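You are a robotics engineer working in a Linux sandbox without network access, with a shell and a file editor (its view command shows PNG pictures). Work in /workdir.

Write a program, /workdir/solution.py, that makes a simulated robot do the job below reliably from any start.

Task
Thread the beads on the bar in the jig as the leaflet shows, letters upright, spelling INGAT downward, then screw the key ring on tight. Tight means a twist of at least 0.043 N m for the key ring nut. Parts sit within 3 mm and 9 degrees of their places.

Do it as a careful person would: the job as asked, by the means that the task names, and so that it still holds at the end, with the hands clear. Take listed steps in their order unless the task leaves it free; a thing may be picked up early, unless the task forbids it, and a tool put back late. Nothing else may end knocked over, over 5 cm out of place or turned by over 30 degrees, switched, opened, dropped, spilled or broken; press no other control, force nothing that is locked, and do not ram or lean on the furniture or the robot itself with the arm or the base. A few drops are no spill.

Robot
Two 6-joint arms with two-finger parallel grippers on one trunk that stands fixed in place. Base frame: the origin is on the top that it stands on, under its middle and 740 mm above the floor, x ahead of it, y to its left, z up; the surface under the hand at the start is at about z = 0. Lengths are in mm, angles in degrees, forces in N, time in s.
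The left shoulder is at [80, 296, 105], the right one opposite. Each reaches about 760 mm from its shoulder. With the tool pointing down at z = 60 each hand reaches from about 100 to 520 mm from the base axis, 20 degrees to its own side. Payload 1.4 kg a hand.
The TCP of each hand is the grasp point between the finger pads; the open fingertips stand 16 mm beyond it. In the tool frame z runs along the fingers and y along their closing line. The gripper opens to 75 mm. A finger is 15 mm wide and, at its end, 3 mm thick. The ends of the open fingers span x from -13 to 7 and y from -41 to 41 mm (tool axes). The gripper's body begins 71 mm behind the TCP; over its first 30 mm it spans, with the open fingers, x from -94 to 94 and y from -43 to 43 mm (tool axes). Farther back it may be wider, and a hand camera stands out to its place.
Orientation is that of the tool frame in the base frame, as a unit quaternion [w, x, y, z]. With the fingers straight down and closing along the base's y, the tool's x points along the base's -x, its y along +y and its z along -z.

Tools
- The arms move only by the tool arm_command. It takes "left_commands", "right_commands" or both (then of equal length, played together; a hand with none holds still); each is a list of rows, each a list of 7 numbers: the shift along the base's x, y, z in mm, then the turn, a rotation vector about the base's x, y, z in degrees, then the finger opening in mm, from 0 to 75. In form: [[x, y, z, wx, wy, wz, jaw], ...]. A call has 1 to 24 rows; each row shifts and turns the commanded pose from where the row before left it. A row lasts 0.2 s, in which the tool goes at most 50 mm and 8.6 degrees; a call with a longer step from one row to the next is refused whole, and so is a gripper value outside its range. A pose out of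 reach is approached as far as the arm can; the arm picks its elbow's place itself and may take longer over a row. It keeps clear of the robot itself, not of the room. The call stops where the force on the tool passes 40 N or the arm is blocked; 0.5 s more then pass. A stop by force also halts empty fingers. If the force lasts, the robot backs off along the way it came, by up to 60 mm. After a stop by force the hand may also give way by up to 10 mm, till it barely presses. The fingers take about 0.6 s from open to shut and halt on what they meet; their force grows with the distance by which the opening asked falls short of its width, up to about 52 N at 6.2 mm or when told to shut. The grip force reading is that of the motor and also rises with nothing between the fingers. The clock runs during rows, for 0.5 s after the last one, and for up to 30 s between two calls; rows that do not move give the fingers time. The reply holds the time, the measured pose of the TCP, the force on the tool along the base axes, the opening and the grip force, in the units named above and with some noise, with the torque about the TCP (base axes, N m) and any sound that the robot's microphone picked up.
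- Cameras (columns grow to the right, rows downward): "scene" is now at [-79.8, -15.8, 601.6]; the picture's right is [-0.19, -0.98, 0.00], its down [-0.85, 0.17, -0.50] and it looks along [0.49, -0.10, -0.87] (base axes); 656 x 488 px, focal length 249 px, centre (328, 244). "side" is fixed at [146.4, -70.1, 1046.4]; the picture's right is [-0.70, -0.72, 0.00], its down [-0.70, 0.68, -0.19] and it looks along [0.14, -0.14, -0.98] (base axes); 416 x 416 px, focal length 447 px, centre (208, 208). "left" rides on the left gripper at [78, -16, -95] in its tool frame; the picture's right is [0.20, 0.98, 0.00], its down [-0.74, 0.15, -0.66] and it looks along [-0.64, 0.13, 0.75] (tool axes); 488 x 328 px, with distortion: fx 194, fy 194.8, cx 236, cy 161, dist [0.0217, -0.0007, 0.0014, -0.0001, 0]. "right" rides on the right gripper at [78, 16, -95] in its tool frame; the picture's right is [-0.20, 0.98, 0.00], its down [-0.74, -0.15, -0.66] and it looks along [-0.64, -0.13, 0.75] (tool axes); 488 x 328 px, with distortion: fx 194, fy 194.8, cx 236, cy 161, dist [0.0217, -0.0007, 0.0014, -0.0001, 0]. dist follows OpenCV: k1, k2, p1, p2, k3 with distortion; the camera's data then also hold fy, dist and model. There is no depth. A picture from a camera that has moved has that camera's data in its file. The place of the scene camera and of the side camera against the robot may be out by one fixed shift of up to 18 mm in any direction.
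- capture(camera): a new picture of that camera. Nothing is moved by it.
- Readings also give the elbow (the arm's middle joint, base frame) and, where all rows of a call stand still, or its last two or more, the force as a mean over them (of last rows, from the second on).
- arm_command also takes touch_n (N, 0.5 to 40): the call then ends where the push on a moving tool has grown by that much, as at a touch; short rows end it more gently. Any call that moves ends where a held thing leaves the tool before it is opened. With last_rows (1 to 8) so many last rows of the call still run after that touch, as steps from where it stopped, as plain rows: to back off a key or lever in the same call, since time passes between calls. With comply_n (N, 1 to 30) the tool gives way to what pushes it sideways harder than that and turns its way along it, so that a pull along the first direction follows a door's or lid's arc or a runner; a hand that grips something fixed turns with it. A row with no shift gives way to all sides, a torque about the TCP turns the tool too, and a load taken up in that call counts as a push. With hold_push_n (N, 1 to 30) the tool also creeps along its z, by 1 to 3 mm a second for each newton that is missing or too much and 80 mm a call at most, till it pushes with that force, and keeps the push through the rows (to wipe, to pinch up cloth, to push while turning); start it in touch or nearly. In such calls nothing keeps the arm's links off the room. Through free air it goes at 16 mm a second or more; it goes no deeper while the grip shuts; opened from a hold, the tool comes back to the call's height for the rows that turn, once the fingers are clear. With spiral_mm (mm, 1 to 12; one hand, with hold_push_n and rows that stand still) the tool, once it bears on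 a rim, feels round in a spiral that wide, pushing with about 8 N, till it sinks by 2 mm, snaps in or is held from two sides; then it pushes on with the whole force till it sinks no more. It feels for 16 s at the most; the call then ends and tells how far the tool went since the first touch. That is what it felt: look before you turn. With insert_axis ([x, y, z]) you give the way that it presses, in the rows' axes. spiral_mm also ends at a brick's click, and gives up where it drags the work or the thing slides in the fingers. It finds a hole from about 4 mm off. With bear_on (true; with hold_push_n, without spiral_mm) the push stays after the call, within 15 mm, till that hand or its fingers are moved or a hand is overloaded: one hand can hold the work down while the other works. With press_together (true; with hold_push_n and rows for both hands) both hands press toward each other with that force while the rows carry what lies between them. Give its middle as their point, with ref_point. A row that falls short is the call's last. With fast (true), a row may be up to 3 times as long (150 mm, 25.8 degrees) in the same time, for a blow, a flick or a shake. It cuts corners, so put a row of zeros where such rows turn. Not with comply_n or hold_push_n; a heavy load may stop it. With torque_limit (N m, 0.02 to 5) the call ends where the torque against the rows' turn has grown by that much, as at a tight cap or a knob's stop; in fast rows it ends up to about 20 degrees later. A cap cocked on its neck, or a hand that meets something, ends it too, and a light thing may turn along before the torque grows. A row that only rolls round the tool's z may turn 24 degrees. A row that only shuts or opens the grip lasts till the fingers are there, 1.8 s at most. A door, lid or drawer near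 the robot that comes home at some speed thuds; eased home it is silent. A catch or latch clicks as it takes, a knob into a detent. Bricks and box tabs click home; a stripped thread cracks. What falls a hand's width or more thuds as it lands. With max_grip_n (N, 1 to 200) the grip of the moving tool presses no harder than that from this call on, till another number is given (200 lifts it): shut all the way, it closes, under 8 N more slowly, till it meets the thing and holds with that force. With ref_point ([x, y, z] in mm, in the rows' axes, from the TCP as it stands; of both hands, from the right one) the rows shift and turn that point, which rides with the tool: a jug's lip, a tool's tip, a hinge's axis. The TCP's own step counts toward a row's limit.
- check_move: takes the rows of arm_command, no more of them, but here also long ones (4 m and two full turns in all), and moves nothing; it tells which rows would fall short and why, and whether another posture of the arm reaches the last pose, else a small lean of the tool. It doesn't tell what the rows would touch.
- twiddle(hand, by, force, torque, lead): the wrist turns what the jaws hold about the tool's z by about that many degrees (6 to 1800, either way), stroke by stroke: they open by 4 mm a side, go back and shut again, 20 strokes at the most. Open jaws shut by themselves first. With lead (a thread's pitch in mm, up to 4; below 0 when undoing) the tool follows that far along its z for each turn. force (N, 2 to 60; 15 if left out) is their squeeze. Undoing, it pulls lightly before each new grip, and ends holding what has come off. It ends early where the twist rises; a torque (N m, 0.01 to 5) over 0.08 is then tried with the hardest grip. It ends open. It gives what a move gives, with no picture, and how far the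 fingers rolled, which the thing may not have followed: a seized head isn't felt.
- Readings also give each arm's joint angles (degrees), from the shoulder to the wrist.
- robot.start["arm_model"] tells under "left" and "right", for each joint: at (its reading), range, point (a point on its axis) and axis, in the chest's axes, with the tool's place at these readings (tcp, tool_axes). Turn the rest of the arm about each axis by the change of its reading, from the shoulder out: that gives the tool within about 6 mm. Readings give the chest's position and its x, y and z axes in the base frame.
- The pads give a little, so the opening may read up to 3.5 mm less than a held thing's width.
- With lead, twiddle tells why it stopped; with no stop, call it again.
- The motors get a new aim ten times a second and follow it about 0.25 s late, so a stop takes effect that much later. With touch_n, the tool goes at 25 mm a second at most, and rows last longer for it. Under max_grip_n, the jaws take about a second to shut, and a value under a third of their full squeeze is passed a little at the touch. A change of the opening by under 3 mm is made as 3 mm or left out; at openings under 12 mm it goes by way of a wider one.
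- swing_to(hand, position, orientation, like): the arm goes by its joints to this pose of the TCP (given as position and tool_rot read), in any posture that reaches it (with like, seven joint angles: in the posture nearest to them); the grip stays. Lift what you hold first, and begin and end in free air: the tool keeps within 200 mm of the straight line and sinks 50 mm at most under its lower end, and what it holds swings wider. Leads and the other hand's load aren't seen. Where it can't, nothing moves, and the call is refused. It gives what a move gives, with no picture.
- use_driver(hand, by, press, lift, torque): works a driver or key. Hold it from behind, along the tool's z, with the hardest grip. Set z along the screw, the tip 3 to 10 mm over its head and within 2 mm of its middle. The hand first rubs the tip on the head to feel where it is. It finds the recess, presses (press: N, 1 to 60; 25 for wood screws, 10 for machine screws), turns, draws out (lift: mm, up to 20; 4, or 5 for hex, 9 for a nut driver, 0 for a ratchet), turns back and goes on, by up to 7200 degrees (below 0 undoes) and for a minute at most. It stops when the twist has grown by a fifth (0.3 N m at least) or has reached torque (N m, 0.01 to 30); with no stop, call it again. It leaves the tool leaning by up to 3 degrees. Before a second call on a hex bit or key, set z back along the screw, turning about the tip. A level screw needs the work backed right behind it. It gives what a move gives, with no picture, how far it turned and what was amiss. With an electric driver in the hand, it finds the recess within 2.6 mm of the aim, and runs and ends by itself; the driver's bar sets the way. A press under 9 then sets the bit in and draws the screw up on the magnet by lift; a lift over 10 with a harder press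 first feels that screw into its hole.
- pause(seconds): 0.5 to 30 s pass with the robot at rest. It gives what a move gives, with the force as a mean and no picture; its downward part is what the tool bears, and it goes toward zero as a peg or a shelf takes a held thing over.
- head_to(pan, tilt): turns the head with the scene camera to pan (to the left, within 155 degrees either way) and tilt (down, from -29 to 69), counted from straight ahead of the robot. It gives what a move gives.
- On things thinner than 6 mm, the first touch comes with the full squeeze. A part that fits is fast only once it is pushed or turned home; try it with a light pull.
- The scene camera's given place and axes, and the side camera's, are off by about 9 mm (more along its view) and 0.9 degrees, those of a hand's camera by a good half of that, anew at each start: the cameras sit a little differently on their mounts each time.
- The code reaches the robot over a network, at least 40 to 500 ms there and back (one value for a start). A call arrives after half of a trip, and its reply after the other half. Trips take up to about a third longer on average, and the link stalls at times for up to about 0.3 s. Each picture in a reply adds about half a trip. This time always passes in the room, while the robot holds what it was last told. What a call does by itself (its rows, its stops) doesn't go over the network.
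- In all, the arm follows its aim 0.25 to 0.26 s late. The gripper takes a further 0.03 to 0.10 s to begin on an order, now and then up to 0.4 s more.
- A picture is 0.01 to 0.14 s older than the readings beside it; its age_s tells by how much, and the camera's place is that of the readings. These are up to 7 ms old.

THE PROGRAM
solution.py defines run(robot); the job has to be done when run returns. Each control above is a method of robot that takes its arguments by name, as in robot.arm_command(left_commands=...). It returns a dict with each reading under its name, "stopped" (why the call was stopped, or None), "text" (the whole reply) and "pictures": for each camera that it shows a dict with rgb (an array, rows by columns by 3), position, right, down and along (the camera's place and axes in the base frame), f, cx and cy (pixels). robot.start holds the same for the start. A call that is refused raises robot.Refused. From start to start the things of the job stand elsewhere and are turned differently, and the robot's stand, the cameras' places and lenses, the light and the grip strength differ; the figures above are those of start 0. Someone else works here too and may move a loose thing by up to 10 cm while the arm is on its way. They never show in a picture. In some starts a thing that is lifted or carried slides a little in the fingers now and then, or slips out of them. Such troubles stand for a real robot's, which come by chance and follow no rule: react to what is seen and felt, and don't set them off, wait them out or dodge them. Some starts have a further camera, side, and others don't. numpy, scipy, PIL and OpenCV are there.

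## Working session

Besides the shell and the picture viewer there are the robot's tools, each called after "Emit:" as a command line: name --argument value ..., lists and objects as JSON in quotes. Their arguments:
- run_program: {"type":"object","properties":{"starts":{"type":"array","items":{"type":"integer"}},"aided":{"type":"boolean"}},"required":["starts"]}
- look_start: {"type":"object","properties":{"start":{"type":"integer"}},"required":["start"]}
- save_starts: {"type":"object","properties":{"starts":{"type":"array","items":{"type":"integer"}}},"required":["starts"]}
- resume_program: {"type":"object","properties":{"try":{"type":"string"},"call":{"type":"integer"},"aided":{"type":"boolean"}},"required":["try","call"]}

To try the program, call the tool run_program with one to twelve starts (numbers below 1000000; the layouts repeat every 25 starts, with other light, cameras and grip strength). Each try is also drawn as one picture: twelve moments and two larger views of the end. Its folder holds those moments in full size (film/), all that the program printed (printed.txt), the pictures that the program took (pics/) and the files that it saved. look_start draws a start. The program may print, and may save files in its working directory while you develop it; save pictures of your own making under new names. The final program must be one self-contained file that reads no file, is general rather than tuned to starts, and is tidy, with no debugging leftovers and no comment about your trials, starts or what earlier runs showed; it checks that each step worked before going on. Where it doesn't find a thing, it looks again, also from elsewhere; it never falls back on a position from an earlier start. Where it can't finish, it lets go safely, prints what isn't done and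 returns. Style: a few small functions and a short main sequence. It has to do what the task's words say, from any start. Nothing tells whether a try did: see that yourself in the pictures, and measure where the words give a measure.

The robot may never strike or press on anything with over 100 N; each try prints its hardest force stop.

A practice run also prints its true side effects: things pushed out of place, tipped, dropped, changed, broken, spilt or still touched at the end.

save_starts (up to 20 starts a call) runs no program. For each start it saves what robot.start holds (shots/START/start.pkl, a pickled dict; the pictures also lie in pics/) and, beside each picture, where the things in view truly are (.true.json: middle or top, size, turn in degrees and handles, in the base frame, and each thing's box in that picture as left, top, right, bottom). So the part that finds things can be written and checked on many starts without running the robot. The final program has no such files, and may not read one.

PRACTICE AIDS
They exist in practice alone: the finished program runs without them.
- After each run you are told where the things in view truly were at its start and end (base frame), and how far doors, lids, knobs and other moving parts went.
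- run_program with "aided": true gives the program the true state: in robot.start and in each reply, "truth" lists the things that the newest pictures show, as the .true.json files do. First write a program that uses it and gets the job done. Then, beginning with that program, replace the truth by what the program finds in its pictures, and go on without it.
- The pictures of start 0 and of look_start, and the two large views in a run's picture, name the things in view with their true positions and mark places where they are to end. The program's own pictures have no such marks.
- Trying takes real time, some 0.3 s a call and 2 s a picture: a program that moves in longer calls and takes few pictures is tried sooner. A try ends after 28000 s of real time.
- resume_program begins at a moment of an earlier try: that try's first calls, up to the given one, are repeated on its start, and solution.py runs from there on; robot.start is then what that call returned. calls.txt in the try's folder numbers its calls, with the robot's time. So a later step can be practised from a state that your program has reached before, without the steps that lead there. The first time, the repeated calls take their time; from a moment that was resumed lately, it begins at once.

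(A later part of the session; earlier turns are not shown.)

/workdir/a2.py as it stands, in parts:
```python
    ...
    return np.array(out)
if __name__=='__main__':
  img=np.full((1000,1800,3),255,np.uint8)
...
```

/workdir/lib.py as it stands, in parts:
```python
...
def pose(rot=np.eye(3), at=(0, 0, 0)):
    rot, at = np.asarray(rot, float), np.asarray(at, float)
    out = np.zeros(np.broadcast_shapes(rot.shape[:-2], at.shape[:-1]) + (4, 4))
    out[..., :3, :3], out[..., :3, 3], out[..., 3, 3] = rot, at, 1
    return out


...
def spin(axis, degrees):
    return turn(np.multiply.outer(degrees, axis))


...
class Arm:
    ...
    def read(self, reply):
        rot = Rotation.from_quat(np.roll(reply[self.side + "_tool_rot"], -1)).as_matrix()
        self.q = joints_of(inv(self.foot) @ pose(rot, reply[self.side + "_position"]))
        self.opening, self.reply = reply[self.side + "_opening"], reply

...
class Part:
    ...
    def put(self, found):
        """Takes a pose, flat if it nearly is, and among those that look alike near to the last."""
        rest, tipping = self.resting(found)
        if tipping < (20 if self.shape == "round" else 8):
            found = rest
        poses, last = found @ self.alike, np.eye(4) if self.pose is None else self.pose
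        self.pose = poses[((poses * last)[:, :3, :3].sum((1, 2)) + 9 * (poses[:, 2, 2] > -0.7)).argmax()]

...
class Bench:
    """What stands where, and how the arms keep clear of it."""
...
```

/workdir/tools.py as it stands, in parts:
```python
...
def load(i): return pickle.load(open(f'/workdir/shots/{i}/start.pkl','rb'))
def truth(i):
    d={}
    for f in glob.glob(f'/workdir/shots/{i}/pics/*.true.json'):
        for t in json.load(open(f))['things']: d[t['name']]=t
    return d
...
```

```bash
cd /workdir && cat src/60_bench.py src/65_find.py src/70_plan.py
```

```text
# ---------------------------------------------------------------- the bench and ways across it

class Bench:
    """What stands where, and how the arms keep clear of it."""

    def __init__(self, robot):
        self.robot = robot
        scene = View(robot.start["pictures"]["scene"])
        self.board, _ = find_board(scene)
        scene.pose = inv(self.board) @ scene.pose
        self.leaflet = find_leaflet(scene)
        self.arms = sorted((Arm(robot, side, self.board) for side in ("left", "right")),
                           key=lambda arm: norm(arm.stand[:2, 3] - BAR))
        self.parts, self.threaded = [Part(*one) for one in CHARM + SPARES], 0
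        self.dice = np.random.default_rng(0)

    def gaps(self, points, arm, but=None):
        """The distances from points to all that an arm must not touch, but for one part."""
        post = apply(moved(arm.stand, arm.errors[0]) @ inv(arm.foot), np.zeros(3))[:2]
        other = self.arms[arm is self.arms[0]]
        x, y, z = np.moveaxis(apply(inv(self.leaflet), points), -1, 0)
        lean = np.arctan2(LEAFLET_DEPTH, LEAFLET_HEIGHT)
        gaps = [np.maximum.reduce([z * np.sin(lean) - y * np.cos(lean), abs(x) - LEAFLET_HALF - 5,
                                   z - LEAFLET_HEIGHT]) - 4,
                WALL - points[..., 1],
                box_gap(points, [*BAR, 0], [*JIG_HALF, JIG_TOP]),
                pole_gap(points, CUSHION, 11, 18), pole_gap(points, post, 55, 25),
                pole_gap(points, post, 36, 700), pole_gap(points, other.stand[:2, 3], 70, 130),
                pole_gap(points, BAR, 10, FOOT_TOP + BEAD * min(self.threaded, 7))]
        if but != "bar":
            gaps.append(pole_gap(points, BAR, *((13, KEY_RING_TOP) if self.threaded > 7 else (3, BAR_TOP))))
        balls = [part.balls() for part in self.parts if part is not but and part.pose is not None]
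        centres, radii = (np.concatenate(both) for both in zip(other.balls(other.q, other.jaw), *balls))
        apart = cdist(points.reshape(-1, 3), centres) - radii
        return np.minimum.reduce(gaps + [apart.min(1).reshape(points.shape[:-1])])

    def clearance(self, arm, q, jaw, but=None):
        """The room around an arm at joint angles; at a part, its fingertips may go low."""
        centres, radii = arm.balls(q, jaw)
        below = np.minimum(centres[..., 2], box_gap(centres, 0, [*BOARD_HALF, BOARD_TOP])) - radii
        below[..., :8] = 4 * below[..., :8] + 8 if but else below[..., :8] - 15
        return np.minimum(self.gaps(centres, arm, but) - radii, below).min(-1)

    def travel(self, arm, goal):
        """Moves an arm to joint angles, by way of up to two others where things are between."""
        if leeway(goal) < -3:
            raise Trouble("out of the %s arm's reach" % arm.side)
        jaw = max(arm.jaw, arm.opening)
        ends = np.array([arm.q, goal])
        ends_room = self.clearance(arm, ends, jaw) - 2

        def lack(stops):
            q = np.linspace(stops[:, :-1], stops[:, 1:], 14, axis=2).reshape(len(stops), -1, 6)
            far = norm(tool_of(q)[..., None, :3, 3] - tool_of(ends)[:, :3, 3], axis=-1)
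            need = np.minimum(arm.margin(), (ends_room + 0.15 * far).min(-1))
            return np.maximum(need - self.clearance(arm, q, jaw), 0).max(1)

        routes = ends[None]
        for vias in (1, 1, 2, 2, 2, 2, 0):
            lacks = lack(routes)
            if lacks.min() == 0:
                break
            if not vias:
                raise Trouble("no free way for the %s arm" % arm.side)
            shares = np.sort(self.dice.random((80, vias, 1)), 1).round(1)
            between = arm.q + shares * (goal - arm.q) + self.dice.random((80, 1, 1)) * (
                [0, -30, 0, -10, 0, 0] + self.dice.normal(size=(80, vias, 6)) * [10, 15, 15, 15, 10, 15])
            between = np.clip(between, LOW_STOP + 4, HIGH_STOP - 4)
            routes = np.insert(np.tile(ends, (80, 1, 1)), [1] * vias, between, 1)
        route = routes[(abs(np.diff(routes, axis=1)).sum((1, 2)) + 1e6 * (lacks > 0)).argmin()]
        if not arm.send(np.repeat(route[1:], 2, 0)[:-1]):
            raise Trouble("the %s arm was stopped: %s" % (arm.side, arm.reply["stopped"]))

    def ease(self, arm, tools, jaw, but=None):
        """How comfortably an arm takes poses of its tool; below zero where it cannot."""
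        q = arm.joints(tools)
        ease = np.minimum(leeway(q), 8)
        some = ease > 0
        if some.any():
            ease[some] = np.minimum(ease[some], self.clearance(arm, q[some], jaw, but) - 1)
        return ease

    def viewpoint(self, arm, spot, far):
        """Joint angles from which an arm's camera sees a spot from above, at least so far off."""
        heading, pitch, side, farther = self.dice.uniform([-60, 0, -15, 1], [60, 50, 15, 2.2], (800, 4)).T
        rots = spin(Z, arm.heading(spot) + heading) @ spin(Y, -pitch) @ spin(X, side) @ DOWN
        cameras = arm.camera(pose(rots))
        sights = cameras[:, :3, :3] @ [0, -0.3, 0.95]
        q = arm.joints(pose(rots, spot - cameras[:, :3, 3] - sights * far * farther[:, None]))
        blocked = self.gaps(spot - sights[:, None] * span(30, 140, 10)[:, None], arm).min(1) < 9
        cost = 100 * farther + pitch + 0.1 * abs(q - arm.q).sum(1) + 80 * blocked
        for best in np.argsort(cost):
            if leeway(q[best]) > 3 and self.clearance(arm, q[best], 75) > arm.margin():
                return q[best]
        raise Trouble("the %s arm cannot look there" % arm.side)

    def stand_back(self, arm, spot):
        """Moves an arm to where it is clear of everything, and far from a spot."""
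        q = lattice(span(-50, 50, 10), [-5, 15], [65, 80, 95], [80], [0], [0])
        room = self.clearance(arm, q, 75)
        far = norm(arm.balls(q, 75)[0] - spot, axis=-1).min(-1)
        self.travel(arm, q[(np.minimum(far, 350) + 8 * np.minimum(room, 70) - abs(q[:, 0])).argmax()])

    def look(self, arm):
        """A picture by an arm's camera, with its colours, and with what is no ground hidden."""
        view = arm.look()
        view.hide(block(JIG_HALF + 1, JIG_TOP + 1) + [*BAR, 0])
        view.hide(block([9, 9], FOOT_TOP + BEAD * self.threaded) + [*BAR, 0])
        view.hide(apply(self.leaflet, [[x, share * LEAFLET_DEPTH - 3, share * LEAFLET_HEIGHT]
                                       for x in (-LEAFLET_HALF - 5, LEAFLET_HALF + 5) for share in (0, 1)]))
        red, green, blue = np.moveaxis(cv2.GaussianBlur(np.log(view.rgb + 5), (0, 0), 0.6), -1, 0)
        tint = red - green + 1j * (blue - green)
        board = tint[view.covered(block(BOARD_HALF, BOARD_TOP)[1::2]) & ~view.hidden]
        if view.fixed:
            arm.balance = np.median(board.real) + 1j * np.median(board.imag)
        view.tint = (tint - arm.balance).astype(np.complex64)
        ratios = [view.tint / one + 1e-6 for one in TINTS.values()]
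        unlike = [abs(np.angle(ratio)) + 0.3 * abs(np.log(abs(ratio))) for ratio in ratios]
        view.colours = np.array(list(TINTS))[np.argmin(unlike, 0)]
        return view

    def look_at(self, arm, spot, far):
        self.travel(arm, self.viewpoint(arm, np.asarray(spot, float), far))
        return self.look(arm)


# ---------------------------------------------------------------- finding the parts

SURVEY = [(0, -20), (-70, -60), (-220, -60), (-220, 60), (-70, 60), (70, 60), (220, 60), (220, -60), (70, -60)]


def calibrate(bench, arm, spots):
    """Looks at spots on the board, so that the arm learns its errors; gives the views."""
    arm.jaw, views = 75.0, []
    for count, spot in enumerate(spots * 3):
        with suppress(Trouble):
            views.append(bench.look_at(arm, [*spot, 0], 230 if arm.fixes else 300))
            if count + 1 >= len(spots) and len(arm.fixes) > 3:
                arm.tips = find_fingertips(arm.brightest)
                arm.calibrate()
                return [view for view in views + [bench.look(arm)] if view.fixed]
    raise Trouble("the %s hand's camera does not find the board's grid" % arm.side)


def locate(bench, part, views):
    """Sets a part's pose if it shows in one of the views."""
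    rivals = [[*CUSHION, 15]] + [apply(one.pose, Z * height) for one in bench.parts for height in (0, RING_HEIGHT)
                                 if one is not part and one.pose is not None and one.colour not in TINTS]
    found = sorted((blob for view in views for blob in blobs(view, part)), key=lambda blob: -blob[0])
    if part.colour not in TINTS:
        found = [blob for blob in found if norm(rivals - blob[1], axis=1).min() > 13]
    best = 0.3
    for _, place, view in found[:2 if part.colour in TINTS else 8]:
        sighted = sighting(view, part, place)
        guess = fit(part, place, [sighted], bench.dice)
        if support(part, guess, sighted) > best:
            best, part.sightings = support(part, guess, sighted), []
            part.put(guess)
    return best > 0.3


def survey(bench):
    views = calibrate(bench, bench.arms[0], SURVEY)
    for part in sorted(bench.parts, key=lambda part: part.shape != "nut"):
        locate(bench, part, views)


def examine(bench, part, view):
    """Fits a part's pose to a new view and the earlier ones; tells whether it is still there."""
    sighted = sighting(view, part, part.pose[:3, 3])
    sightings = part.sightings[:1] + [sighted]
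    found = fit(part, part.pose[:3, 3], sightings, bench.dice)
    if support(part, found, sighted) < 0.15:
        return False
    part.put(found)
    part.sightings = sightings
    return True


def find(bench, part):
    """Gets a close look at a part, from above; where it is not, searches in ever wider circles."""
    last = np.zeros(3) if part.pose is None else part.pose[:3, 3]
    spots = lattice(span(-360, 360, 120), [-170, -60, 50, 130], [0])
    spots = [last * [1, 1, 0]] + sorted(spots, key=lambda spot: norm(spot - last))
    for spot in spots:
        with suppress(Trouble):
            for _ in range(3):
                if part.pose is None:
                    break
                view, part.sightings = bench.look_at(bench.arms[0], part.pose[:3, 3], 150), []
                if examine(bench, part, view):
                    return
                part.pose = None
                locate(bench, part, [view])
            part.pose = None
            locate(bench, part, [bench.look_at(bench.arms[0], spot, 250)])
    raise Trouble("the %s is not to be found" % part.name)


# ---------------------------------------------------------------- planning

NEXT_PITCHES = ([15, 20, 25], [-45, 55], [-135, 140])
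HOVER = 40 * Z
PLAY = 13


def reach_ease(bench, arm, part, tools):
    """How easily an arm comes down to poses with its fingers around a part."""
    ease = np.full(tools.shape[:-2], -99.0)
    for rise in (0, 0.5, 1):
        some = (tools[..., 2, 2] < -0.4) & (abs(tools[..., 2, 1]) < 0.6) & ((ease > 0) | (rise == 0))
        if some.any():
            now = bench.ease(arm, shifted(tools[some], rise * HOVER), part.width + PLAY, part)
            ease[some] = np.minimum(now, ease[some]) if rise else now
    return ease - 20 * abs(tools[..., 2, 1])


def plan_threading(bench, arm, part):
    """The best way to take an upright part to the bar: worth, grasp and the pose on the bar's tip."""
    if part.pose[2, 2] < 0.999:
        return -np.inf, None, None
    grasps = part.grasps(span(20, 25, 5) if part.shape == "nut" else span(10, 35, 5))
    taking = reach_ease(bench, arm, part, part.pose @ grasps)
    step = {"cube": 90, "flower": 60}.get(part.shape, 30)
    ends = pose(spin(Z, np.arange(0, 360, step)), [*BAR, BAR_TOP + 7])
    tools = ends[:, None] @ grasps
    giving = np.minimum(*(bench.ease(arm, shifted(tools, rise * Z), 32, "bar") for rise in (16, -7)))
    ease = np.minimum(taking, giving)
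    worth = np.where(ease > 0, ease - 9 * grasps[:, 2, 0] * np.sign(grasps[:, 2, 0]), -np.inf)
    end, grasp = np.unravel_index(worth.argmax(), worth.shape)
    return worth.max(), grasps[grasp], ends[end]


def free_spots(bench, arm, part):
    """Roomy places on the board, near to the arm that threads and within this arm's reach."""
    spots = lattice(span(-240, 240, 20), span(-85, 85, 17), [BOARD_TOP + 7])
    far, main = (norm(spots[:, :2] - one.stand[:2, 3], axis=1) for one in (arm, bench.arms[0]))
    room = np.minimum(bench.gaps(spots, arm, part), norm(spots[:, :2] - BAR, axis=1) - 50)
    worth = np.minimum(room, 45) - 0.1 * abs(main - 320) - 0.2 * np.maximum(far - 400, 0)
    return spots[np.argsort(worth + bench.dice.normal(0, 4, len(spots)))[-14:]]


def plan_setting_down(bench, arm, part, grasps, taking, flips):
    """The best move of a part to a pose from which the job goes on: worth, grasp and end pose."""
    spots, pitches = free_spots(bench, arm, part), span(-40, 45, 5)
    picked, pitch = lattice(np.flatnonzero(taking > 0), pitches).T
    picked = picked.astype(int)
    rests, tipping = part.resting(facing(0 * pitch, pitch) @ inv(grasps[picked]))
    good = np.flatnonzero((tipping < 16) & (part.flips(rests) <= flips))
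    chance = 8.0 ** -part.flips(rests[good])
    tries = bench.dice.choice(good, 1500, p=chance / chance.sum())
    places = bench.dice.choice(spots, len(tries))
    heading = arm.heading(places) + bench.dice.uniform(-115, 115, len(tries))
    grasps = grasps[picked[tries]]
    ends = shifted(part.grounded(facing(heading, pitch[tries], places) @ inv(grasps)), 0.7 * Z)
    ease = np.minimum(taking[picked[tries]], reach_ease(bench, arm, part, ends @ grasps))
    rests = part.resting(ends)[0]
    flips, worth = part.flips(rests), np.full(len(tries), -np.inf)
    for count, pitches in enumerate(NEXT_PITCHES):
        some = np.flatnonzero((flips == count) & (ease > 0))
        some = some[np.argsort(0.2 * tipping[tries[some]] - ease[some])[:40]]
        if len(some):
            then = reach_ease(bench, bench.arms[0], part, rests[some, None] @ part.grasps(pitches)).max(1)
            gain = ease[some] + then / 2 - 0.2 * tipping[tries[some]] - 30 * count
            worth[some] = np.where(then > 0, gain, -np.inf)
    best = worth.argmax()
    return worth[best], grasps[best], ends[best]


def plan_moving(bench, arm, part):
    """The best way for an arm to take a part from where it is to a better pose on the board."""
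    grasps = part.grasps(span(-175, 180, 5))
    grasps = grasps[abs((part.pose @ grasps)[:, 2, 1]) < 0.35]
    raised = inv(part.pose) @ shifted(part.pose @ grasps, 3 * Z)
    taking = reach_ease(bench, arm, part, part.pose @ np.vstack([grasps, raised]))
    taking[len(grasps):] /= 4
    if taking.max() <= 0:
        return -np.inf, None, None
    return plan_setting_down(bench, arm, part, np.vstack([grasps, raised]), taking, part.flips(part.pose))
```

```bash
cd /workdir && cat mk.sh dev/harness.py && cat t12.py && cat tools.py && cat ds.py
```

```text
#!/bin/bash
cd /workdir; cat src/*.py > lib.py
if [ -n "$1" ]; then cat lib.py dev/harness.py dev/$1.py > solution.py; fi
if [ -n "$2" ]; then python3 -c "
import base64,zlib,sys
print('BLOB=%r'%base64.b64encode(zlib.compress(open('$2','rb').read())))" >> solution.py; fi
import pickle, time, traceback
np.set_printoptions(precision=2,suppress=True,linewidth=170)
class Log:
    def __init__(s,robot): s.r=robot; s.start=robot.start; s.Refused=robot.Refused; s.log=[('start',{},robot.start)]; s.notes=[]; s.truth={}; s.see(robot.start)
    def see(s,r):
        for t in r.get('truth') or []: s.truth[t['name']]=t
    def __getattr__(s,n):
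        def f(**k):
            r=getattr(s.r,n)(**k); s.log.append((n,k,r)); s.see(r); return r
        return f
    def note(s,*a): s.notes.append((len(s.log)-1,)+a)
    def save(s):
        for i,(n,k,r) in enumerate(s.log):
            if i and r.get('pictures'):
                r['pictures']={c:{a:b for a,b in p.items() if a!='rgb'} for c,p in r['pictures'].items()}
        pickle.dump((s.log,s.notes),open('log.pkl','wb'))
def run(robot):
    r=Log(robot)
    try: main(r)
    except Exception: traceback.print_exc()
    finally: r.save()
def tcp_pose(heading,tilt,at,side=0): return pose(spin(Z,heading)@spin(Y,-tilt)@spin(X,side)@DOWN,at)
def true_pose(robot,name):
    b=robot.truth['bead board'];B=pose(spin(Z,b['yaw']),[*b['centre'][:2],0]);t=robot.truth[name]
    return inv(B)@pose(spin(Z,t['yaw']),t['centre'])
def say(a,tag):
    r=a.reply;s=a.side
    print(tag,'tcp',a.tool()[:3,3],'jaw',r[s+'_opening'],r[s+'_gripper_force'],'F',r[s+'_ft_force'],'T',r[s+'_torque'],r['stopped'],[l for l in r['text'].split('\n') if not l.split(':')[0] in r and l.strip()][:3])
def outward(a,at):
    o=np.asarray(at)[:2]-a.stand[:2,3];return np.degrees(np.arctan2(o[1],o[0]))
def calib(b,a):
    h=outward(a,BAR);R=spin(Z,h);bar=np.r_[BAR,0]
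    for dh,tilt,side,o,s,z in [(0,28,0,-20,0,205),(35,30,0,-10,0,195),(-35,30,0,-10,30,195),(0,20,15,-60,-50,175),(0,20,-15,-70,50,175),(0,40,0,-70,0,210)]:
        b.travel(a,a.joints(tcp_pose(h+dh,tilt,bar+R@[o,s,z],side)));a.look()
    a.tips=find_fingertips(a.brightest);a.calibrate();a.look()
_look=Arm.look
def _noted(self,*a,**k):
    v=_look(self,*a,**k);self.robot.note('look',self.side,v.pose,self.tool(),self.opening,v.fixed);return v
Arm.look=_noted
def checkpoint(robot,b,tag):
    b.robot=None
    for a in b.arms: a.robot=None
    st=dict(b.__dict__,arms=[dict(a.__dict__,eye=dict(a.eye.__dict__,rgb=None,grey=None,hidden=None),brightest=a.brightest.astype(np.float16),reply={k:v for k,v in a.reply.items() if k!='pictures'}) for a in b.arms],parts=[p.__dict__ for p in b.parts],truth=robot.truth)
    for k in list(st):
        if k in('views',): st[k]=[]
    pickle.dump(st,open(f'ck_{tag}.pkl','wb'));print('ck',tag,len(robot.log)-1,end=' ')
    b.robot=robot
    for a in b.arms: a.robot=robot
def restore(robot,blob):
    import base64,zlib
    st=pickle.loads(zlib.decompress(base64.b64decode(blob)))
    def make(c,d): o=c.__new__(c);o.__dict__.update(d);return o
    robot.truth.update(st.pop('truth'))
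    b=make(Bench,st);b.robot=robot;b.parts=[make(Part,p) for p in b.parts];b.arms=[make(Arm,a) for a in b.arms]
    for a in b.arms: a.robot=robot;a.eye=make(View,a.eye);a.brightest=a.brightest.astype(np.float32)
    return b
exec(open('lib.py').read())
from tools import *
import os,time,sys
np.set_printoptions(precision=2,suppress=True,linewidth=200)
for i in sorted(map(int,os.listdir('shots'))):
    if i in(25,26): continue
    class R: start=load(i)
    b=Bench(R);t=truth(i);bb=t['bead board'];B=inv(pose(spin(Z,bb['yaw']),[*bb['centre'][:2],0]))
    for a in b.arms: a.stand=B@a.foot
    l=t['bead charm leaflet'];dl=change(b.leaflet,B@pose(spin(Z,l['yaw']),[*l['centre'][:2],0])@pose(at=[0,-96,0]))
    T={}
    for p in b.parts:
        for n,x in t.items():
            if n.startswith(p.colour if p.shape!='nut' else 'key'):
                P=B@pose(spin(Z,x['yaw'])@spin(X,x['tilt']),x['centre'])@pose(at=-12.6*Z*(p.shape=='nut'));p.put(P);T[p]=x
    out=[];t0=time.time()
    for k,p in enumerate(b.parts[:8]):
        b.threaded=k
        if p.pose is None: continue
        seq=''
        for step in range(5):
            w,G,E=plan_threading(b,b.arms[0],p)
            if w>-np.inf: seq+=f'T{w:.0f}';break
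            for a in b.arms:
                q0=b.arms[0].q
                if a is b.arms[1]: b.arms[0].q=np.array([0,-5,65,80,0,0.])
                w,G,E=plan_moving(b,a,p);b.arms[0].q=q0
                if w>-np.inf: break
            else: seq+='FAIL';break
            seq+=f"{'M' if a is b.arms[0] else 'H'}{w:.0f} ";p.put(p.resting(E)[0])
        if not(seq[0]=='T' and float(seq[1:])>=2): out.append(f'{p.colour}:{seq}')
        p.pose=None
    print(i,out,dl[[0,1,5]].round(),round(time.time()-t0,1))
import pickle, json, numpy as np, cv2, glob
def load(i): return pickle.load(open(f'/workdir/shots/{i}/start.pkl','rb'))
def truth(i):
    d={}
    for f in glob.glob(f'/workdir/shots/{i}/pics/*.true.json'):
        for t in json.load(open(f))['things']: d[t['name']]=t
    return d
def save(name,rgb): cv2.imwrite(f'/workdir/tmp/{name}.png',np.ascontiguousarray(rgb[...,::-1]))
def up(im,k): return cv2.resize(im,None,fx=k,fy=k,interpolation=cv2.INTER_CUBIC)
def rd(p): return cv2.imread(p)[...,::-1].copy()
def montage(ims,cols,name,labels=None):
    h=max(i.shape[0] for i in ims); w=max(i.shape[1] for i in ims)
    rows=(len(ims)+cols-1)//cols
    out=np.zeros((rows*h,cols*w,3),np.uint8)
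    for k,i in enumerate(ims):
        y,x=k//cols*h,k%cols*w
        out[y:y+i.shape[0],x:x+i.shape[1]]=i
        if labels: cv2.putText(out,str(labels[k]),(x+3,y+14),0,0.5,(255,255,0),1)
    save(name,out)
class Replay:
    """Feeds a logged run's replies back to a program."""
    class Refused(Exception): pass
    def __init__(s,run):
        s.dir=f'/workdir/runs/{run}'; s.log,s.notes=pickle.load(open(s.dir+'/log.pkl','rb')); s.start=s.log[0][2]; s.i=0
        fs=sorted((f for f in glob.glob(s.dir+'/pics/*.png') if not f.split('/')[-1].startswith('000')),key=lambda f:int(f.split('/')[-1].split('_')[0]))
        s.files=dict(zip([i for i,l in enumerate(s.log) if i and l[2].get('pictures')][::-1],fs[::-1]))
    def pic(s,i):
        r=s.log[i][2];(c,p),=r['pictures'].items()
        return dict(p,rgb=rd(s.files[i]))
    def __getattr__(s,n):
        def f(**k):
            s.i+=1;m,_,r=s.log[s.i];assert m==n,(m,n,s.i)
            if r.get('pictures'): r=dict(r,pictures={list(r['pictures'])[0]:s.pic(s.i)})
            return r
        return f
exec(open('/workdir/lib.py').read())
from tools import *
import os,time
np.set_printoptions(precision=2,suppress=True,linewidth=200)
KEYS=['red','purple','blue','green','yellow','pink','white','key','orange','teal']
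def looks(run):
    R=Replay(run);T={};L={n[0]:n for n in R.notes if n[1]=='look'};out=[]
    for i,(n,k,r) in enumerate(R.log):
        seen=[t['name'].split()[0] for t in r.get('truth') or []]
        for t in r.get('truth') or []: T[t['name']]=t
        if i in L and 'bead board' in T:
            _,_,side,cam,tool,opening,fixed=L[i][:7]
            v=View(R.pic(i));v.pose=inv(tool)@cam
            v.hide(RAIL)
            for s in (1,-1): v.hide((FINGER+Y*opening/2)*[1,s,1])
            v.pose,v.fixed,v.tool,v.opening,v.tag=cam,fixed,tool,opening,f'{run}:{i}'
            b=T['bead board'];B=inv(pose(spin(Z,b['yaw']),[*b['centre'][:2],0]))
            v.truth={nm.split()[0]:dict(at=apply(B,np.array(t['centre'])),yaw=t['yaw']-b['yaw'],tilt=t['tilt'],seen=nm.split()[0] in seen) for nm,t in T.items() if nm.split()[0] in KEYS}
            if 'bead charm leaflet' in T:
                l=T['bead charm leaflet'];v.leaflet=B@pose(spin(Z,l['yaw']),[*l['centre'][:2],0])@pose(at=[0,-96,0])
            out.append(v)
    return out
RUNS=sorted(r for r in os.listdir('/workdir/runs') if r.startswith('018'))
SPEC=dict(red=('red','flower'),purple=('purple','cube','T'),blue=('blue','cube','A'),green=('green','cube','G'),yellow=('yellow','cube','N'),pink=('pink','cube','I'),white=('white','round'),key=('steel','nut'),orange=('orange','cube','S'),teal=('teal','cube','E'))
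PARTS={k:Part(*s) for k,s in SPEC.items()}
def prep(v):
    v.hide(lattice([-1,1],[-1,1],[0,1])*[*JIG_HALF+1,JIG_TOP+1]+[*BAR,0])
    v.hide(circle(9,0,8)+[*BAR,JIG_TOP])
    if hasattr(v,'leaflet'): v.hide(apply(v.leaflet,lattice([-215,215],[0],[0,1])*[1,0,0]+np.tile([[0,-3,0],[0,LEAFLET_DEPTH-3,LEAFLET_HEIGHT]],(2,1))))
    lg=cv2.GaussianBlur(np.log(v.rgb+5),(0,0),0.6);t=lg[...,::2]-lg[...,1:2]
    m=v.covered(SLAB[1::2])&~v.hidden
    v.tint=t-np.median(t[m],0)
```

```bash
cd /workdir && cat dev/e5.py dev/e10.py; ls runs
```

```text
NAMES=['red flower bead','purple letter bead','blue letter bead','green letter bead','yellow letter bead','pink letter bead','white round bead']
HOLD=np.array([1,0,13.])
def grasps(az,pitches):
    g=lattice(az,pitches)
    return pose(spin(Z,g[:,0])@spin(Y,-g[:,1])@DOWN)@pose(at=-HOLD),g
def bead(robot,b,a,p,az,lower=12):
    p.pose=true_pose(robot,p.name)
    G,g=grasps(az,span(10,35,5))
    goals=pose(spin(Z,az-az[0]),[*BAR,BAR_TOP+7])
    e1=np.minimum(b.ease(a,p.pose@G,30,p),b.ease(a,shifted(p.pose@G,40*Z),30,p))
    T=goals[:,None]@G[None]
    e2=np.minimum(b.ease(a,shifted(T,16*Z),30,'bar'),b.ease(a,shifted(T,-12*Z),30,'bar'))
    sc=np.minimum(e1,e2)-0.15*g[:,1];j,i=np.unravel_index(sc.argmax(),sc.shape)
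    print(p.name,p.pose[:3,3],g[i],e1[i].round(1),e2[j,i].round(1))
    a.jaw=32;T=p.pose@G[i]
    b.travel(a,a.joints(shifted(T,40*Z)));a.look()
    robot.pause(seconds=2);a.look()
    if norm((true_pose(robot,p.name)-p.pose)[:3,3])>3: return bead(robot,b,a,p,az)
    a.glide(shifted(T,8*Z));a.look();a.settle(T,np.array([1.5,1.5,1,2.5,2.5,4]));a.look();pass
    a.grip(0);a.look()
    held=inv(a.tool())@p.pose;held[1,3]=0;p.pose=None
    a.glide(shifted(a.tool(),40*Z))
    held=pose(inv(G[i])[:3,:3],held[:3,3])
    b.travel(a,a.joints(shifted(goals[j],16*Z)@inv(held)));a.look()
    low=held@pose(at=-7*Z);tip=pose(goals[j,:3,:3],[*BAR,BAR_TOP])
    a.settle(shifted(tip,4*Z),np.array([.8,.8,2.5,4,4,6]),low);a.look()
    print('over',change(tip,a.tool()@low))
    for d in (-2,-lower):
        a.settle(shifted(tip,d*Z),np.array([1,1,1.5,3,3,5]),low,tries=3);a.look()
    a.grip(30);a.look()
    a.glide(shifted(a.tool(),28*Z));a.look();b.threaded+=1
    print(robot.truth[p.name])
def main(robot):
    b=Bench(robot);a=b.arms[0];calib(b,a)
    b.parts=[Part(n,'bead') for n in NAMES]
    for p in b.parts:
        if p.name in robot.truth: p.pose=true_pose(robot,p.name)
    for p in b.parts[:int(NB)]:
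        bead(robot,b,a,p,np.arange(0,360,60.) if 'flower' in p.name else np.arange(0,360,90.))
    checkpoint(robot,b,'beads')
    nut=Part('key ring nut','nut');b.parts.append(nut)
    b.travel(a,a.joints(facing(outward(a,[60,-80]),15,[60,-80,170])));a.look()
    nut.pose=true_pose(robot,nut.name)@pose(spin(X,90))@pose(at=-12*Z)
    G,g=grasps(np.array([0,180.]),span(-60,-45,5));G=pose(at=-2*Z)@G
    def best(e1,goals):
        T=goals[:,None]@G[None]
        e2=np.minimum(b.ease(a,T,26,nut),b.ease(a,shifted(T,40*Z),26,nut))
        sc=np.minimum(e1,e2);j,i=np.unravel_index(sc.argmax(),sc.shape);print(g[i],e1[i],e2[j,i],goals[j,:3,3]);return i,j,sc.max()
    e1=np.minimum(b.ease(a,nut.pose@G,30,nut),b.ease(a,shifted(nut.pose@G,40*Z),30,nut));print(e1)
    c=lattice([-130,-90,90,130],[-60,0],span(0,345,15))
    i,j,e=best(e1,pose(spin(Z,c[:,2]),np.c_[c[:,:2],0*c[:,0]+17])[:,None].reshape(-1,4,4))
NB=7
def nt(robot):
    t=robot.truth['key ring nut'];return t['yaw'],robot.truth['charm bar']['yaw'],robot.truth['bead board']['yaw']
def main(robot):
    b=restore(robot,BLOB);a=b.arms[0];h=a.heading(BAR)
    z=robot.truth['key ring nut']['centre'][2]-12
    a.grip(0,FORCE);a.look();print(nt(robot),a.reply['right_gripper_force'])
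    for d in span(60,-30,3):
        a.send(a.joints(facing(h+np.array([d]),np.array([22]),[*BAR,z])));r=a.reply
        ts=[robot.pause(seconds=0.5)['right_torque'] for i in range(2)];a.look()
        T=a.tool()
        print(d,nt(robot),np.round(np.degrees(np.arctan2(-T[0,1],T[1,1]))-h,1),np.mean(ts,0),np.std(ts,0)[2].round(3),(a.aim-a.q)[5].round(2),r['right_opening'],r['right_gripper_force'],r['stopped'],[l for l in r['text'].split('\n') if not l.split(':')[0] in r and l.strip() and 'allow' not in l])
FORCE=40
002_start1
004_start1
005_start2
005_start7
005_start9
006_start1
006_start2
007_start2
008_start2
009_start10
010_start10
011_start10
012_start10
013_start10
014_start10
015_start10
016_start10
017_start10
018_start0
018_start1
018_start12
018_start14
018_start15
018_start2
018_start20
018_start23
018_start5
018_start6
018_start8
018_start9
```

View /workdir/start0/pics/000_scene.png

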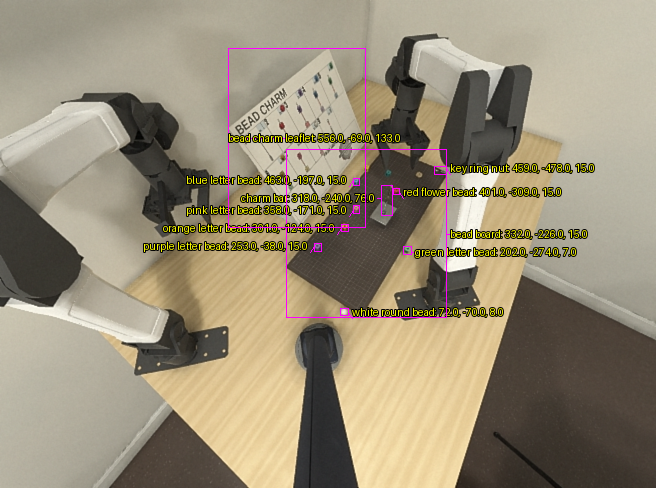

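```bash
cd /workdir && ./mk.sh && cat > t13.py <<'E'
exec(open('lib.py').read())
from tools import *
import os,time,sys
np.set_printoptions(precision=1,suppress=True,linewidth=200)
def setup(i):
    class R: start=load(i)
    b=Bench(R);t=truth(i);bb=t['bead board'];B=inv(pose(spin(Z,bb['yaw']),[*bb['centre'][:2],0]))
    for a in b.arms: a.stand=B@a.foot
    for p in b.parts:
        for n,x in t.items():
            if n.startswith(p.colour if p.shape!='nut' else 'key'):
                P=B@pose(spin(Z,x['yaw'])@spin(X,x['tilt']),x['centre'])@pose(at=-12.6*Z*(p.shape=='nut'));p.put(P);p.t=x
    return b
if __name__=='__main__':
  for i,c in [(1,'green'),(5,'blue'),(16,'pink'),(22,'steel'),(8,'white'),(19,'purple'),(23,'red'),(24,'purple'),(24,'yellow')]:
    b=setup(i);k=[p.colour for p in b.parts].index(c);p=b.parts[k]
    b.threaded=k
    for o in b.parts[:k]: o.pose=None
    print(i,c,p.pose[:3,3],'axis',p.pose[:3,2].round(2),'x',p.pose[:3,0].round(2),p.t['tilt'],'feet',[(a.side,a.stand[:2,3],norm(a.stand[:2,3]-p.pose[:2,3]).round()) for a in b.arms],'leaf',b.leaflet[:2,3])
    print('   near',[(o.colour,(o.pose[:2,3]-p.pose[:2,3])) for o in b.parts if o is not p and o.pose is not None and norm(o.pose[:2,3]-p.pose[:2,3])<70])
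E
python3 t13.py
```

```text
1 green [-44.5   0.7  15. ] axis [0. 0. 1.] x [ 0.8 -0.6  0. ] 0 feet [('left', array([   0.7, -344.4]), np.float64(348.0)), ('right', array([425. ,  79.9]), np.float64(476.0))] leaf [-67.6 184.4]
   near []
5 blue [298.4 107.5   7. ] axis [-1. -0.  0.] x [ 0. -0.  1.] 90 feet [('right', array([-140.7, -344.4]), np.float64(630.0)), ('left', array([-565. ,   79.9]), np.float64(864.0))] leaf [ 23. 162.]
   near []
16 pink [ 20.5 -54.4  15. ] axis [0. 0. 1.] x [1.  0.3 0. ] 0 feet [('left', array([   0.7, -344.4]), np.float64(291.0)), ('right', array([425. ,  79.9]), np.float64(426.0))] leaf [-63.6 185.5]
   near []
22 steel [-50.6 -17.5  14.8] axis [0. 1. 0.] x [ 1. -0.  0.] 90 feet [('right', array([ -90.5, -294.2]), np.float64(279.0)), ('left', array([-514.8,  130.1]), np.float64(487.0))] leaf [ -6.8 187.2]
   near []
8 white [-111.   140.7    7. ] axis [-0.  0.  1.] x [ 1.  -0.1  0. ] 180 feet [('right', array([-140.7, -294.9]), np.float64(437.0)), ('left', array([-565. ,  129.4]), np.float64(454.0))] leaf [-25.8 161. ]
   near []
19 purple [-11.3 -58.   15. ] axis [0. 0. 1.] x [ 1.  -0.1  0. ] 0 feet [('right', array([ -90.5, -345.1]), np.float64(298.0)), ('left', array([-514.8,   79.2]), np.float64(522.0))] leaf [ 32.8 193.4]
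   near []
23 red [ 2.1 20.5 15. ] axis [0. 0. 1.] x [ 0.9 -0.3  0. ] 0 feet [('right', array([-140.7, -344.4]), np.float64(392.0)), ('left', array([-565. ,   79.9]), np.float64(570.0))] leaf [ 15.6 185.1]
   near [('pink', array([15.6, 63.6]))]
24 purple [ -30.4 -125.2    7. ] axis [0. 0. 1.] x [0.9 0.3 0. ] 0 feet [('right', array([-140. , -244.7]), np.float64(162.0)), ('left', array([-564.3,  179.6]), np.float64(615.0))] leaf [ 17.2 170. ]
   near [('green', array([43.8,  2.8]))]
24 yellow [ 42.4 -63.6  15. ] axis [0. 0. 1.] x [ 1.  -0.2  0. ] 0 feet [('right', array([-140. , -244.7]), np.float64(257.0)), ('left', array([-564.3,  179.6]), np.float64(654.0))] leaf [ 17.2 170. ]
   near []
```

```bash
cd /workdir && for f in e6 e7 e8 e9; do echo "--- $f"; cat dev/$f.py; done; head -c 2500 runs/017_start10/printed.txt
```

```text
--- e6
def nut_truth(robot,nut):
    t=robot.truth[nut.name];print(t)
    nut.pose=true_pose(robot,nut.name)@pose(spin(X,t['tilt']))@pose(at=-12*Z)
def main(robot):
    b=restore(robot,BLOB);a=b.arms[0]
    b.parts=[Part(n,'cube') for n in ('orange letter bead','teal letter bead')]
    for p in b.parts: p.pose=true_pose(robot,p.name)
    nut=Part('key ring nut','nut');b.parts.append(nut);nut_truth(robot,nut)
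    for k in range(3):
        t0=time.time();w,G,E=plan_setting_down(b,a,nut);print('plan',w,time.time()-t0,E[:3,2],E[:3,3])
        T=nut.pose@G;a.jaw=30
        b.travel(a,a.joints(shifted(T,HOVER)));a.look();a.glide(shifted(T,7*Z));a.look()
        a.settle(T,np.array([1.5,1.5,1.2,3,3,4]));a.look();a.grip(0);say(a,'grip');a.look()
        G=inv(nut.pose)@a.tool();G=G@pose(at=Y*inv(G)[1,3]);nut.pose=None
        a.glide(shifted(a.tool(),HOVER));T=E@G
        b.travel(a,a.joints(shifted(T,HOVER)));a.look();print(robot.truth[nut.name]);a.glide(shifted(T,6*Z));a.look()
        a.settle(T,np.array([4,4,1,3,3,6]));say(a,'down');a.look();print(robot.truth[nut.name]);a.grip(30);a.look();a.glide(shifted(a.tool(),HOVER));a.look()
        nut_truth(robot,nut)
        if nut.flips(nut.pose)==0: break
    checkpoint(robot,b,'stood')
    G=facing(np.array([0,180.]),np.array([22,22.]));e=reach_ease(b,a,nut,nut.pose@G);print(e);G=G[e.argmax()]
    T=nut.pose@G;a.jaw=30
    b.travel(a,a.joints(shifted(T,HOVER)));a.look();a.glide(shifted(T,7*Z));a.look()
    a.settle(T,np.array([1,1,1.2,2,2,4]));a.look();a.grip(0);say(a,'grip');a.look();nut_truth(robot,nut)
    b.held=inv(a.tool())@nut.pose;b.held[1,3]=0;nut.pose=None;print(b.held)
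    a.glide(shifted(a.tool(),HOVER))
    b.travel(a,a.joints(facing(a.heading(BAR)+60,22,[*BAR,BAR_TOP+7+15])));a.look();print(robot.truth[nut.name])
    checkpoint(robot,b,'over')
--- e7
def nt(robot):
    t=robot.truth['key ring nut'];return t['centre'],t['yaw'],t['tilt'],robot.truth['charm bar']['centre'],robot.truth['charm bar']['tilt']
def main(robot):
    b=restore(robot,BLOB);a=b.arms[0]
    low=b.held@pose(at=-7*Z)
    here=a.tool()@low;tip=pose(spin(Z,np.degrees(np.arctan2(here[1,0],here[0,0]))),[*BAR,BAR_TOP])
    a.settle(shifted(tip,3*Z),np.array([.7,.7,2,2,2,8]),low);a.look();print(change(tip,a.tool()@low),nt(robot))
    for d in (0,-2,-4,-6):
        a.settle(shifted(tip,d*Z),np.array([1,1,1,3,3,8]),low,tries=2);r=a.reply;a.look();print(d,change(tip,a.tool()@low),nt(robot),r['right_ft_force'])
    checkpoint(robot,b,'on')
    z=(a.tool()@low)[2,3]-BAR_TOP-1
    for k in range(4):
        fr=shifted(tip@pose(spin(Z,-30*k-np.arange(1,6)*6.)),z*Z)
        a.send(a.joints(fr@inv(low)));r=a.reply;a.look()
        print(k,change(fr[-1],a.tool()@low),nt(robot),r['right_ft_force'],r['right_torque'],r['right_opening'])
    print(r['text'])
    a.grip(30);a.look();print(nt(robot))
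--- e8
def nt(robot):
    t=robot.truth['key ring nut'];return t['centre'],t['yaw'],t['tilt'],t['foot_top_z'],robot.truth['charm bar']['yaw']
def main(robot):
    b=restore(robot,BLOB);a=b.arms[0];h=a.heading(BAR)
    z=BAR_TOP-4+7
    hs=span(-100,100,10)
    for p in (10,15,22,30): print(p,b.ease(a,facing(h+hs,p+0*hs,[*BAR,z]),36,'bar').round())
    for k in range(12):
        arc=span(60,-70,6.5)
        a.send(a.joints(facing(h+arc,22+0*arc,[*BAR,z-1])),torque_limit=0.15);r=a.reply;a.look()
        print(k,r['stopped'],nt(robot),r['right_torque'],r['right_opening'],apply(a.tool(),HOLD))
        if r['stopped']: break
        z=robot.truth['key ring nut']['centre'][2]-12
        a.grip(38);a.send(a.joints(facing(h+arc[::-1],22+0*arc,[*BAR,z+.5])));a.look()
        a.settle(pose(facing(h+60,22)[:3,:3],[*BAR,z]),np.array([1,1,1.5,3,3,6]),pose(at=HOLD));y=nt(robot)[1]
        checkpoint(robot,b,'s%d'%k)
        a.grip(0,8);a.look();print('   grip',a.opening,y,nt(robot))
--- e9
def nt(robot):
    t=robot.truth['key ring nut'];return t['centre'],t['yaw'],t['tilt'],t['foot_top_z'],robot.truth['charm bar']['yaw'],robot.truth['white round bead']['yaw']
def main(robot):
    b=restore(robot,BLOB);a=b.arms[0];h=a.heading(BAR)
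    for k in range(24):
        z=robot.truth['key ring nut']['centre'][2]-12
        a.grip(0,8);a.look();y=nt(robot)[1]
        arc=span(65,-65,6.5)
        a.send(a.joints(facing(h+arc,22+0*arc,[*BAR,z])),torque_limit=0.06);r=a.reply;a.look()
        print(k,(y-nt(robot)[1])%360,r['stopped'],nt(robot),r['right_torque'],r['right_opening'])
        if r['stopped']: 
            checkpoint(robot,b,'end');break
        a.grip(38);a.send(a.joints(facing(h+arc[::-1],22+0*arc,[*BAR,z+.5])));a.look()
        a.settle(pose(facing(h+65,22)[:3,:3],[*BAR,z]),np.array([1,1,1.5,3,3,6]),pose(at=HOLD))
        checkpoint(robot,b,'s%d'%k)
(-70.0, -47.0, -45.0) 37.3
60.0 (-75.0, -48.0, -45.0) 60.3 [-0.05  0.05  0.04] 0.005 1.38 12.5 37.0 None []
57.0 (-78.0, -49.0, -45.0) 57.2 [-0.03  0.03  0.07] 0.0 1.11 12.5 37.1 None []
54.0 (-81.0, -49.0, -45.0) 54.2 [-0.03  0.07  0.07] 0.01 1.07 12.5 36.4 None []
51.0 (-84.0, -49.0, -45.0) 51.2 [-0.01  0.1   0.1 ] 0.0 0.99 12.5 37.1 None []
48.0 (-87.0, -49.0, -45.0) 48.2 [0.01 0.1  0.11] 0.005 1.09 12.5 37.2 None []
45.0 (-90.0, -49.0, -45.0) 45.4 [0.03 0.05 0.1 ] 0.0 0.92 12.5 37.2 None []
42.0 (-93.0, -49.0, -45.0) 42.0 [0.01 0.08 0.1 ] 0.0 0.99 12.5 36.9 None []
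39.0 (-96.0, -49.0, -45.0) 39.3 [0.   0.08 0.13] 0.01 0.96 12.5 37.2 None []
36.0 (-97.0, -51.0, -45.0) 36.7 [0.03 0.08 0.17] 0.015 1.3 12.5 37.3 None []
33.0 (-98.0, -51.0, -45.0) 33.8 [0.04 0.04 0.23] 0.025 1.34 12.5 37.2 None []
30.0 (-98.0, -51.0, -45.0) 30.7 [0.03 0.06 0.24] 0.005 1.39 12.8 37.9 None []
27.0 (-98.0, -51.0, -45.0) 27.5 [0.01 0.04 0.22] 0.02 1.21 12.8 38.2 None []
24.0 (-99.0, -52.0, -45.0) 24.9 [-0.04  0.06  0.33] 0.0 1.29 12.8 38.7 None []
21.0 (-100.0, -53.0, -45.0) 22.6 [-0.01 -0.01  0.43] 0.01 1.7 12.8 38.3 None []
18.0 (-101.0, -54.0, -45.0) 19.8 [-0.03 -0.02  0.59] 0.01 1.9 13.0 38.6 None []
15.0 (-103.0, -55.0, -45.0) 17.6 [ 0.03 -0.07  0.77] 0.0 1.9 13.2 40.4 None []
12.0 (-104.0, -56.0, -45.0) 14.8 [ 0.03 -0.07  1.06] 0.005 1.9 13.4 42.2 None []
9.0 (-104.0, -57.0, -45.0) 10.8 [0.09 0.04 1.21] 0.04 1.9 14.3 46.4 None []
6.0 (-104.0, -57.0, -45.0) 7.3 [0.1  0.01 1.17] 0.01 1.52 15.4 51.1 None []
3.0 (-104.0, -57.0, -45.0) 3.6 [ 0.1  -0.02  1.17] 0.015 1.06 16.5 51.1 None []
0.0 (-104.0, -57.0, -45.0) 0.7 [ 0.15 -0.08  1.21] 0.015 1.28 17.2 50.7 None []
-3.0 (-106.0, -59.0, -47.0) -0.3 [ 0.07 -0.05  1.21] 0.01 1.14 17.6 50.7 None []
-6.0 (-110.0, -62.0, -50.0) -1.3 [ 0.15 -0.13  1.26] 0.02 1.28 17.8 51.4 None []
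-9.0 (-108.0, -61.0, -51.0) -11.4 [ 0.24 -0.06  0.79] 0.025 0.18 19.8 50.6 None []
-12.0 (-108.0, -61.0, -51.0) -12.6 [0.28 0.04 0.78] 0.015 -1.01 20.2 50.5 None []
-15.0 (-108.0, -61.0, -51.0) -17.6 [ 0.28 -0.01  0.71] 0.01 -0.61 20.7 50.7 None []
-18.0 (-107.0, -61.0, -51.0) -19.3 [0.28 0.   0.71] 0.01 -0.34 20.9 50.8 None []
-21.0 (-108.0, -61.0, -51.0) -21.8 [ 0.35 -0.04  0.82] 0.01 0.3 21.1 51.2 None []
-24.0 (-109.0, -61.0, -51.0) -22.9 [ 0.4  -0.09  0.94] 0.01 0.96 21.1 51.0 None []
-27.0 (-106.0, -61.0, -51.0) -29.7 [0.23 0.01 0.42] 0.005 1.0 21.8 50.8 None []
-30.0 (-106.0, -59.0, -51.0) -30.2 [ 0.28 -0.05  0.4 ] 0.01 -1.42 21.8 51.1 None []
```

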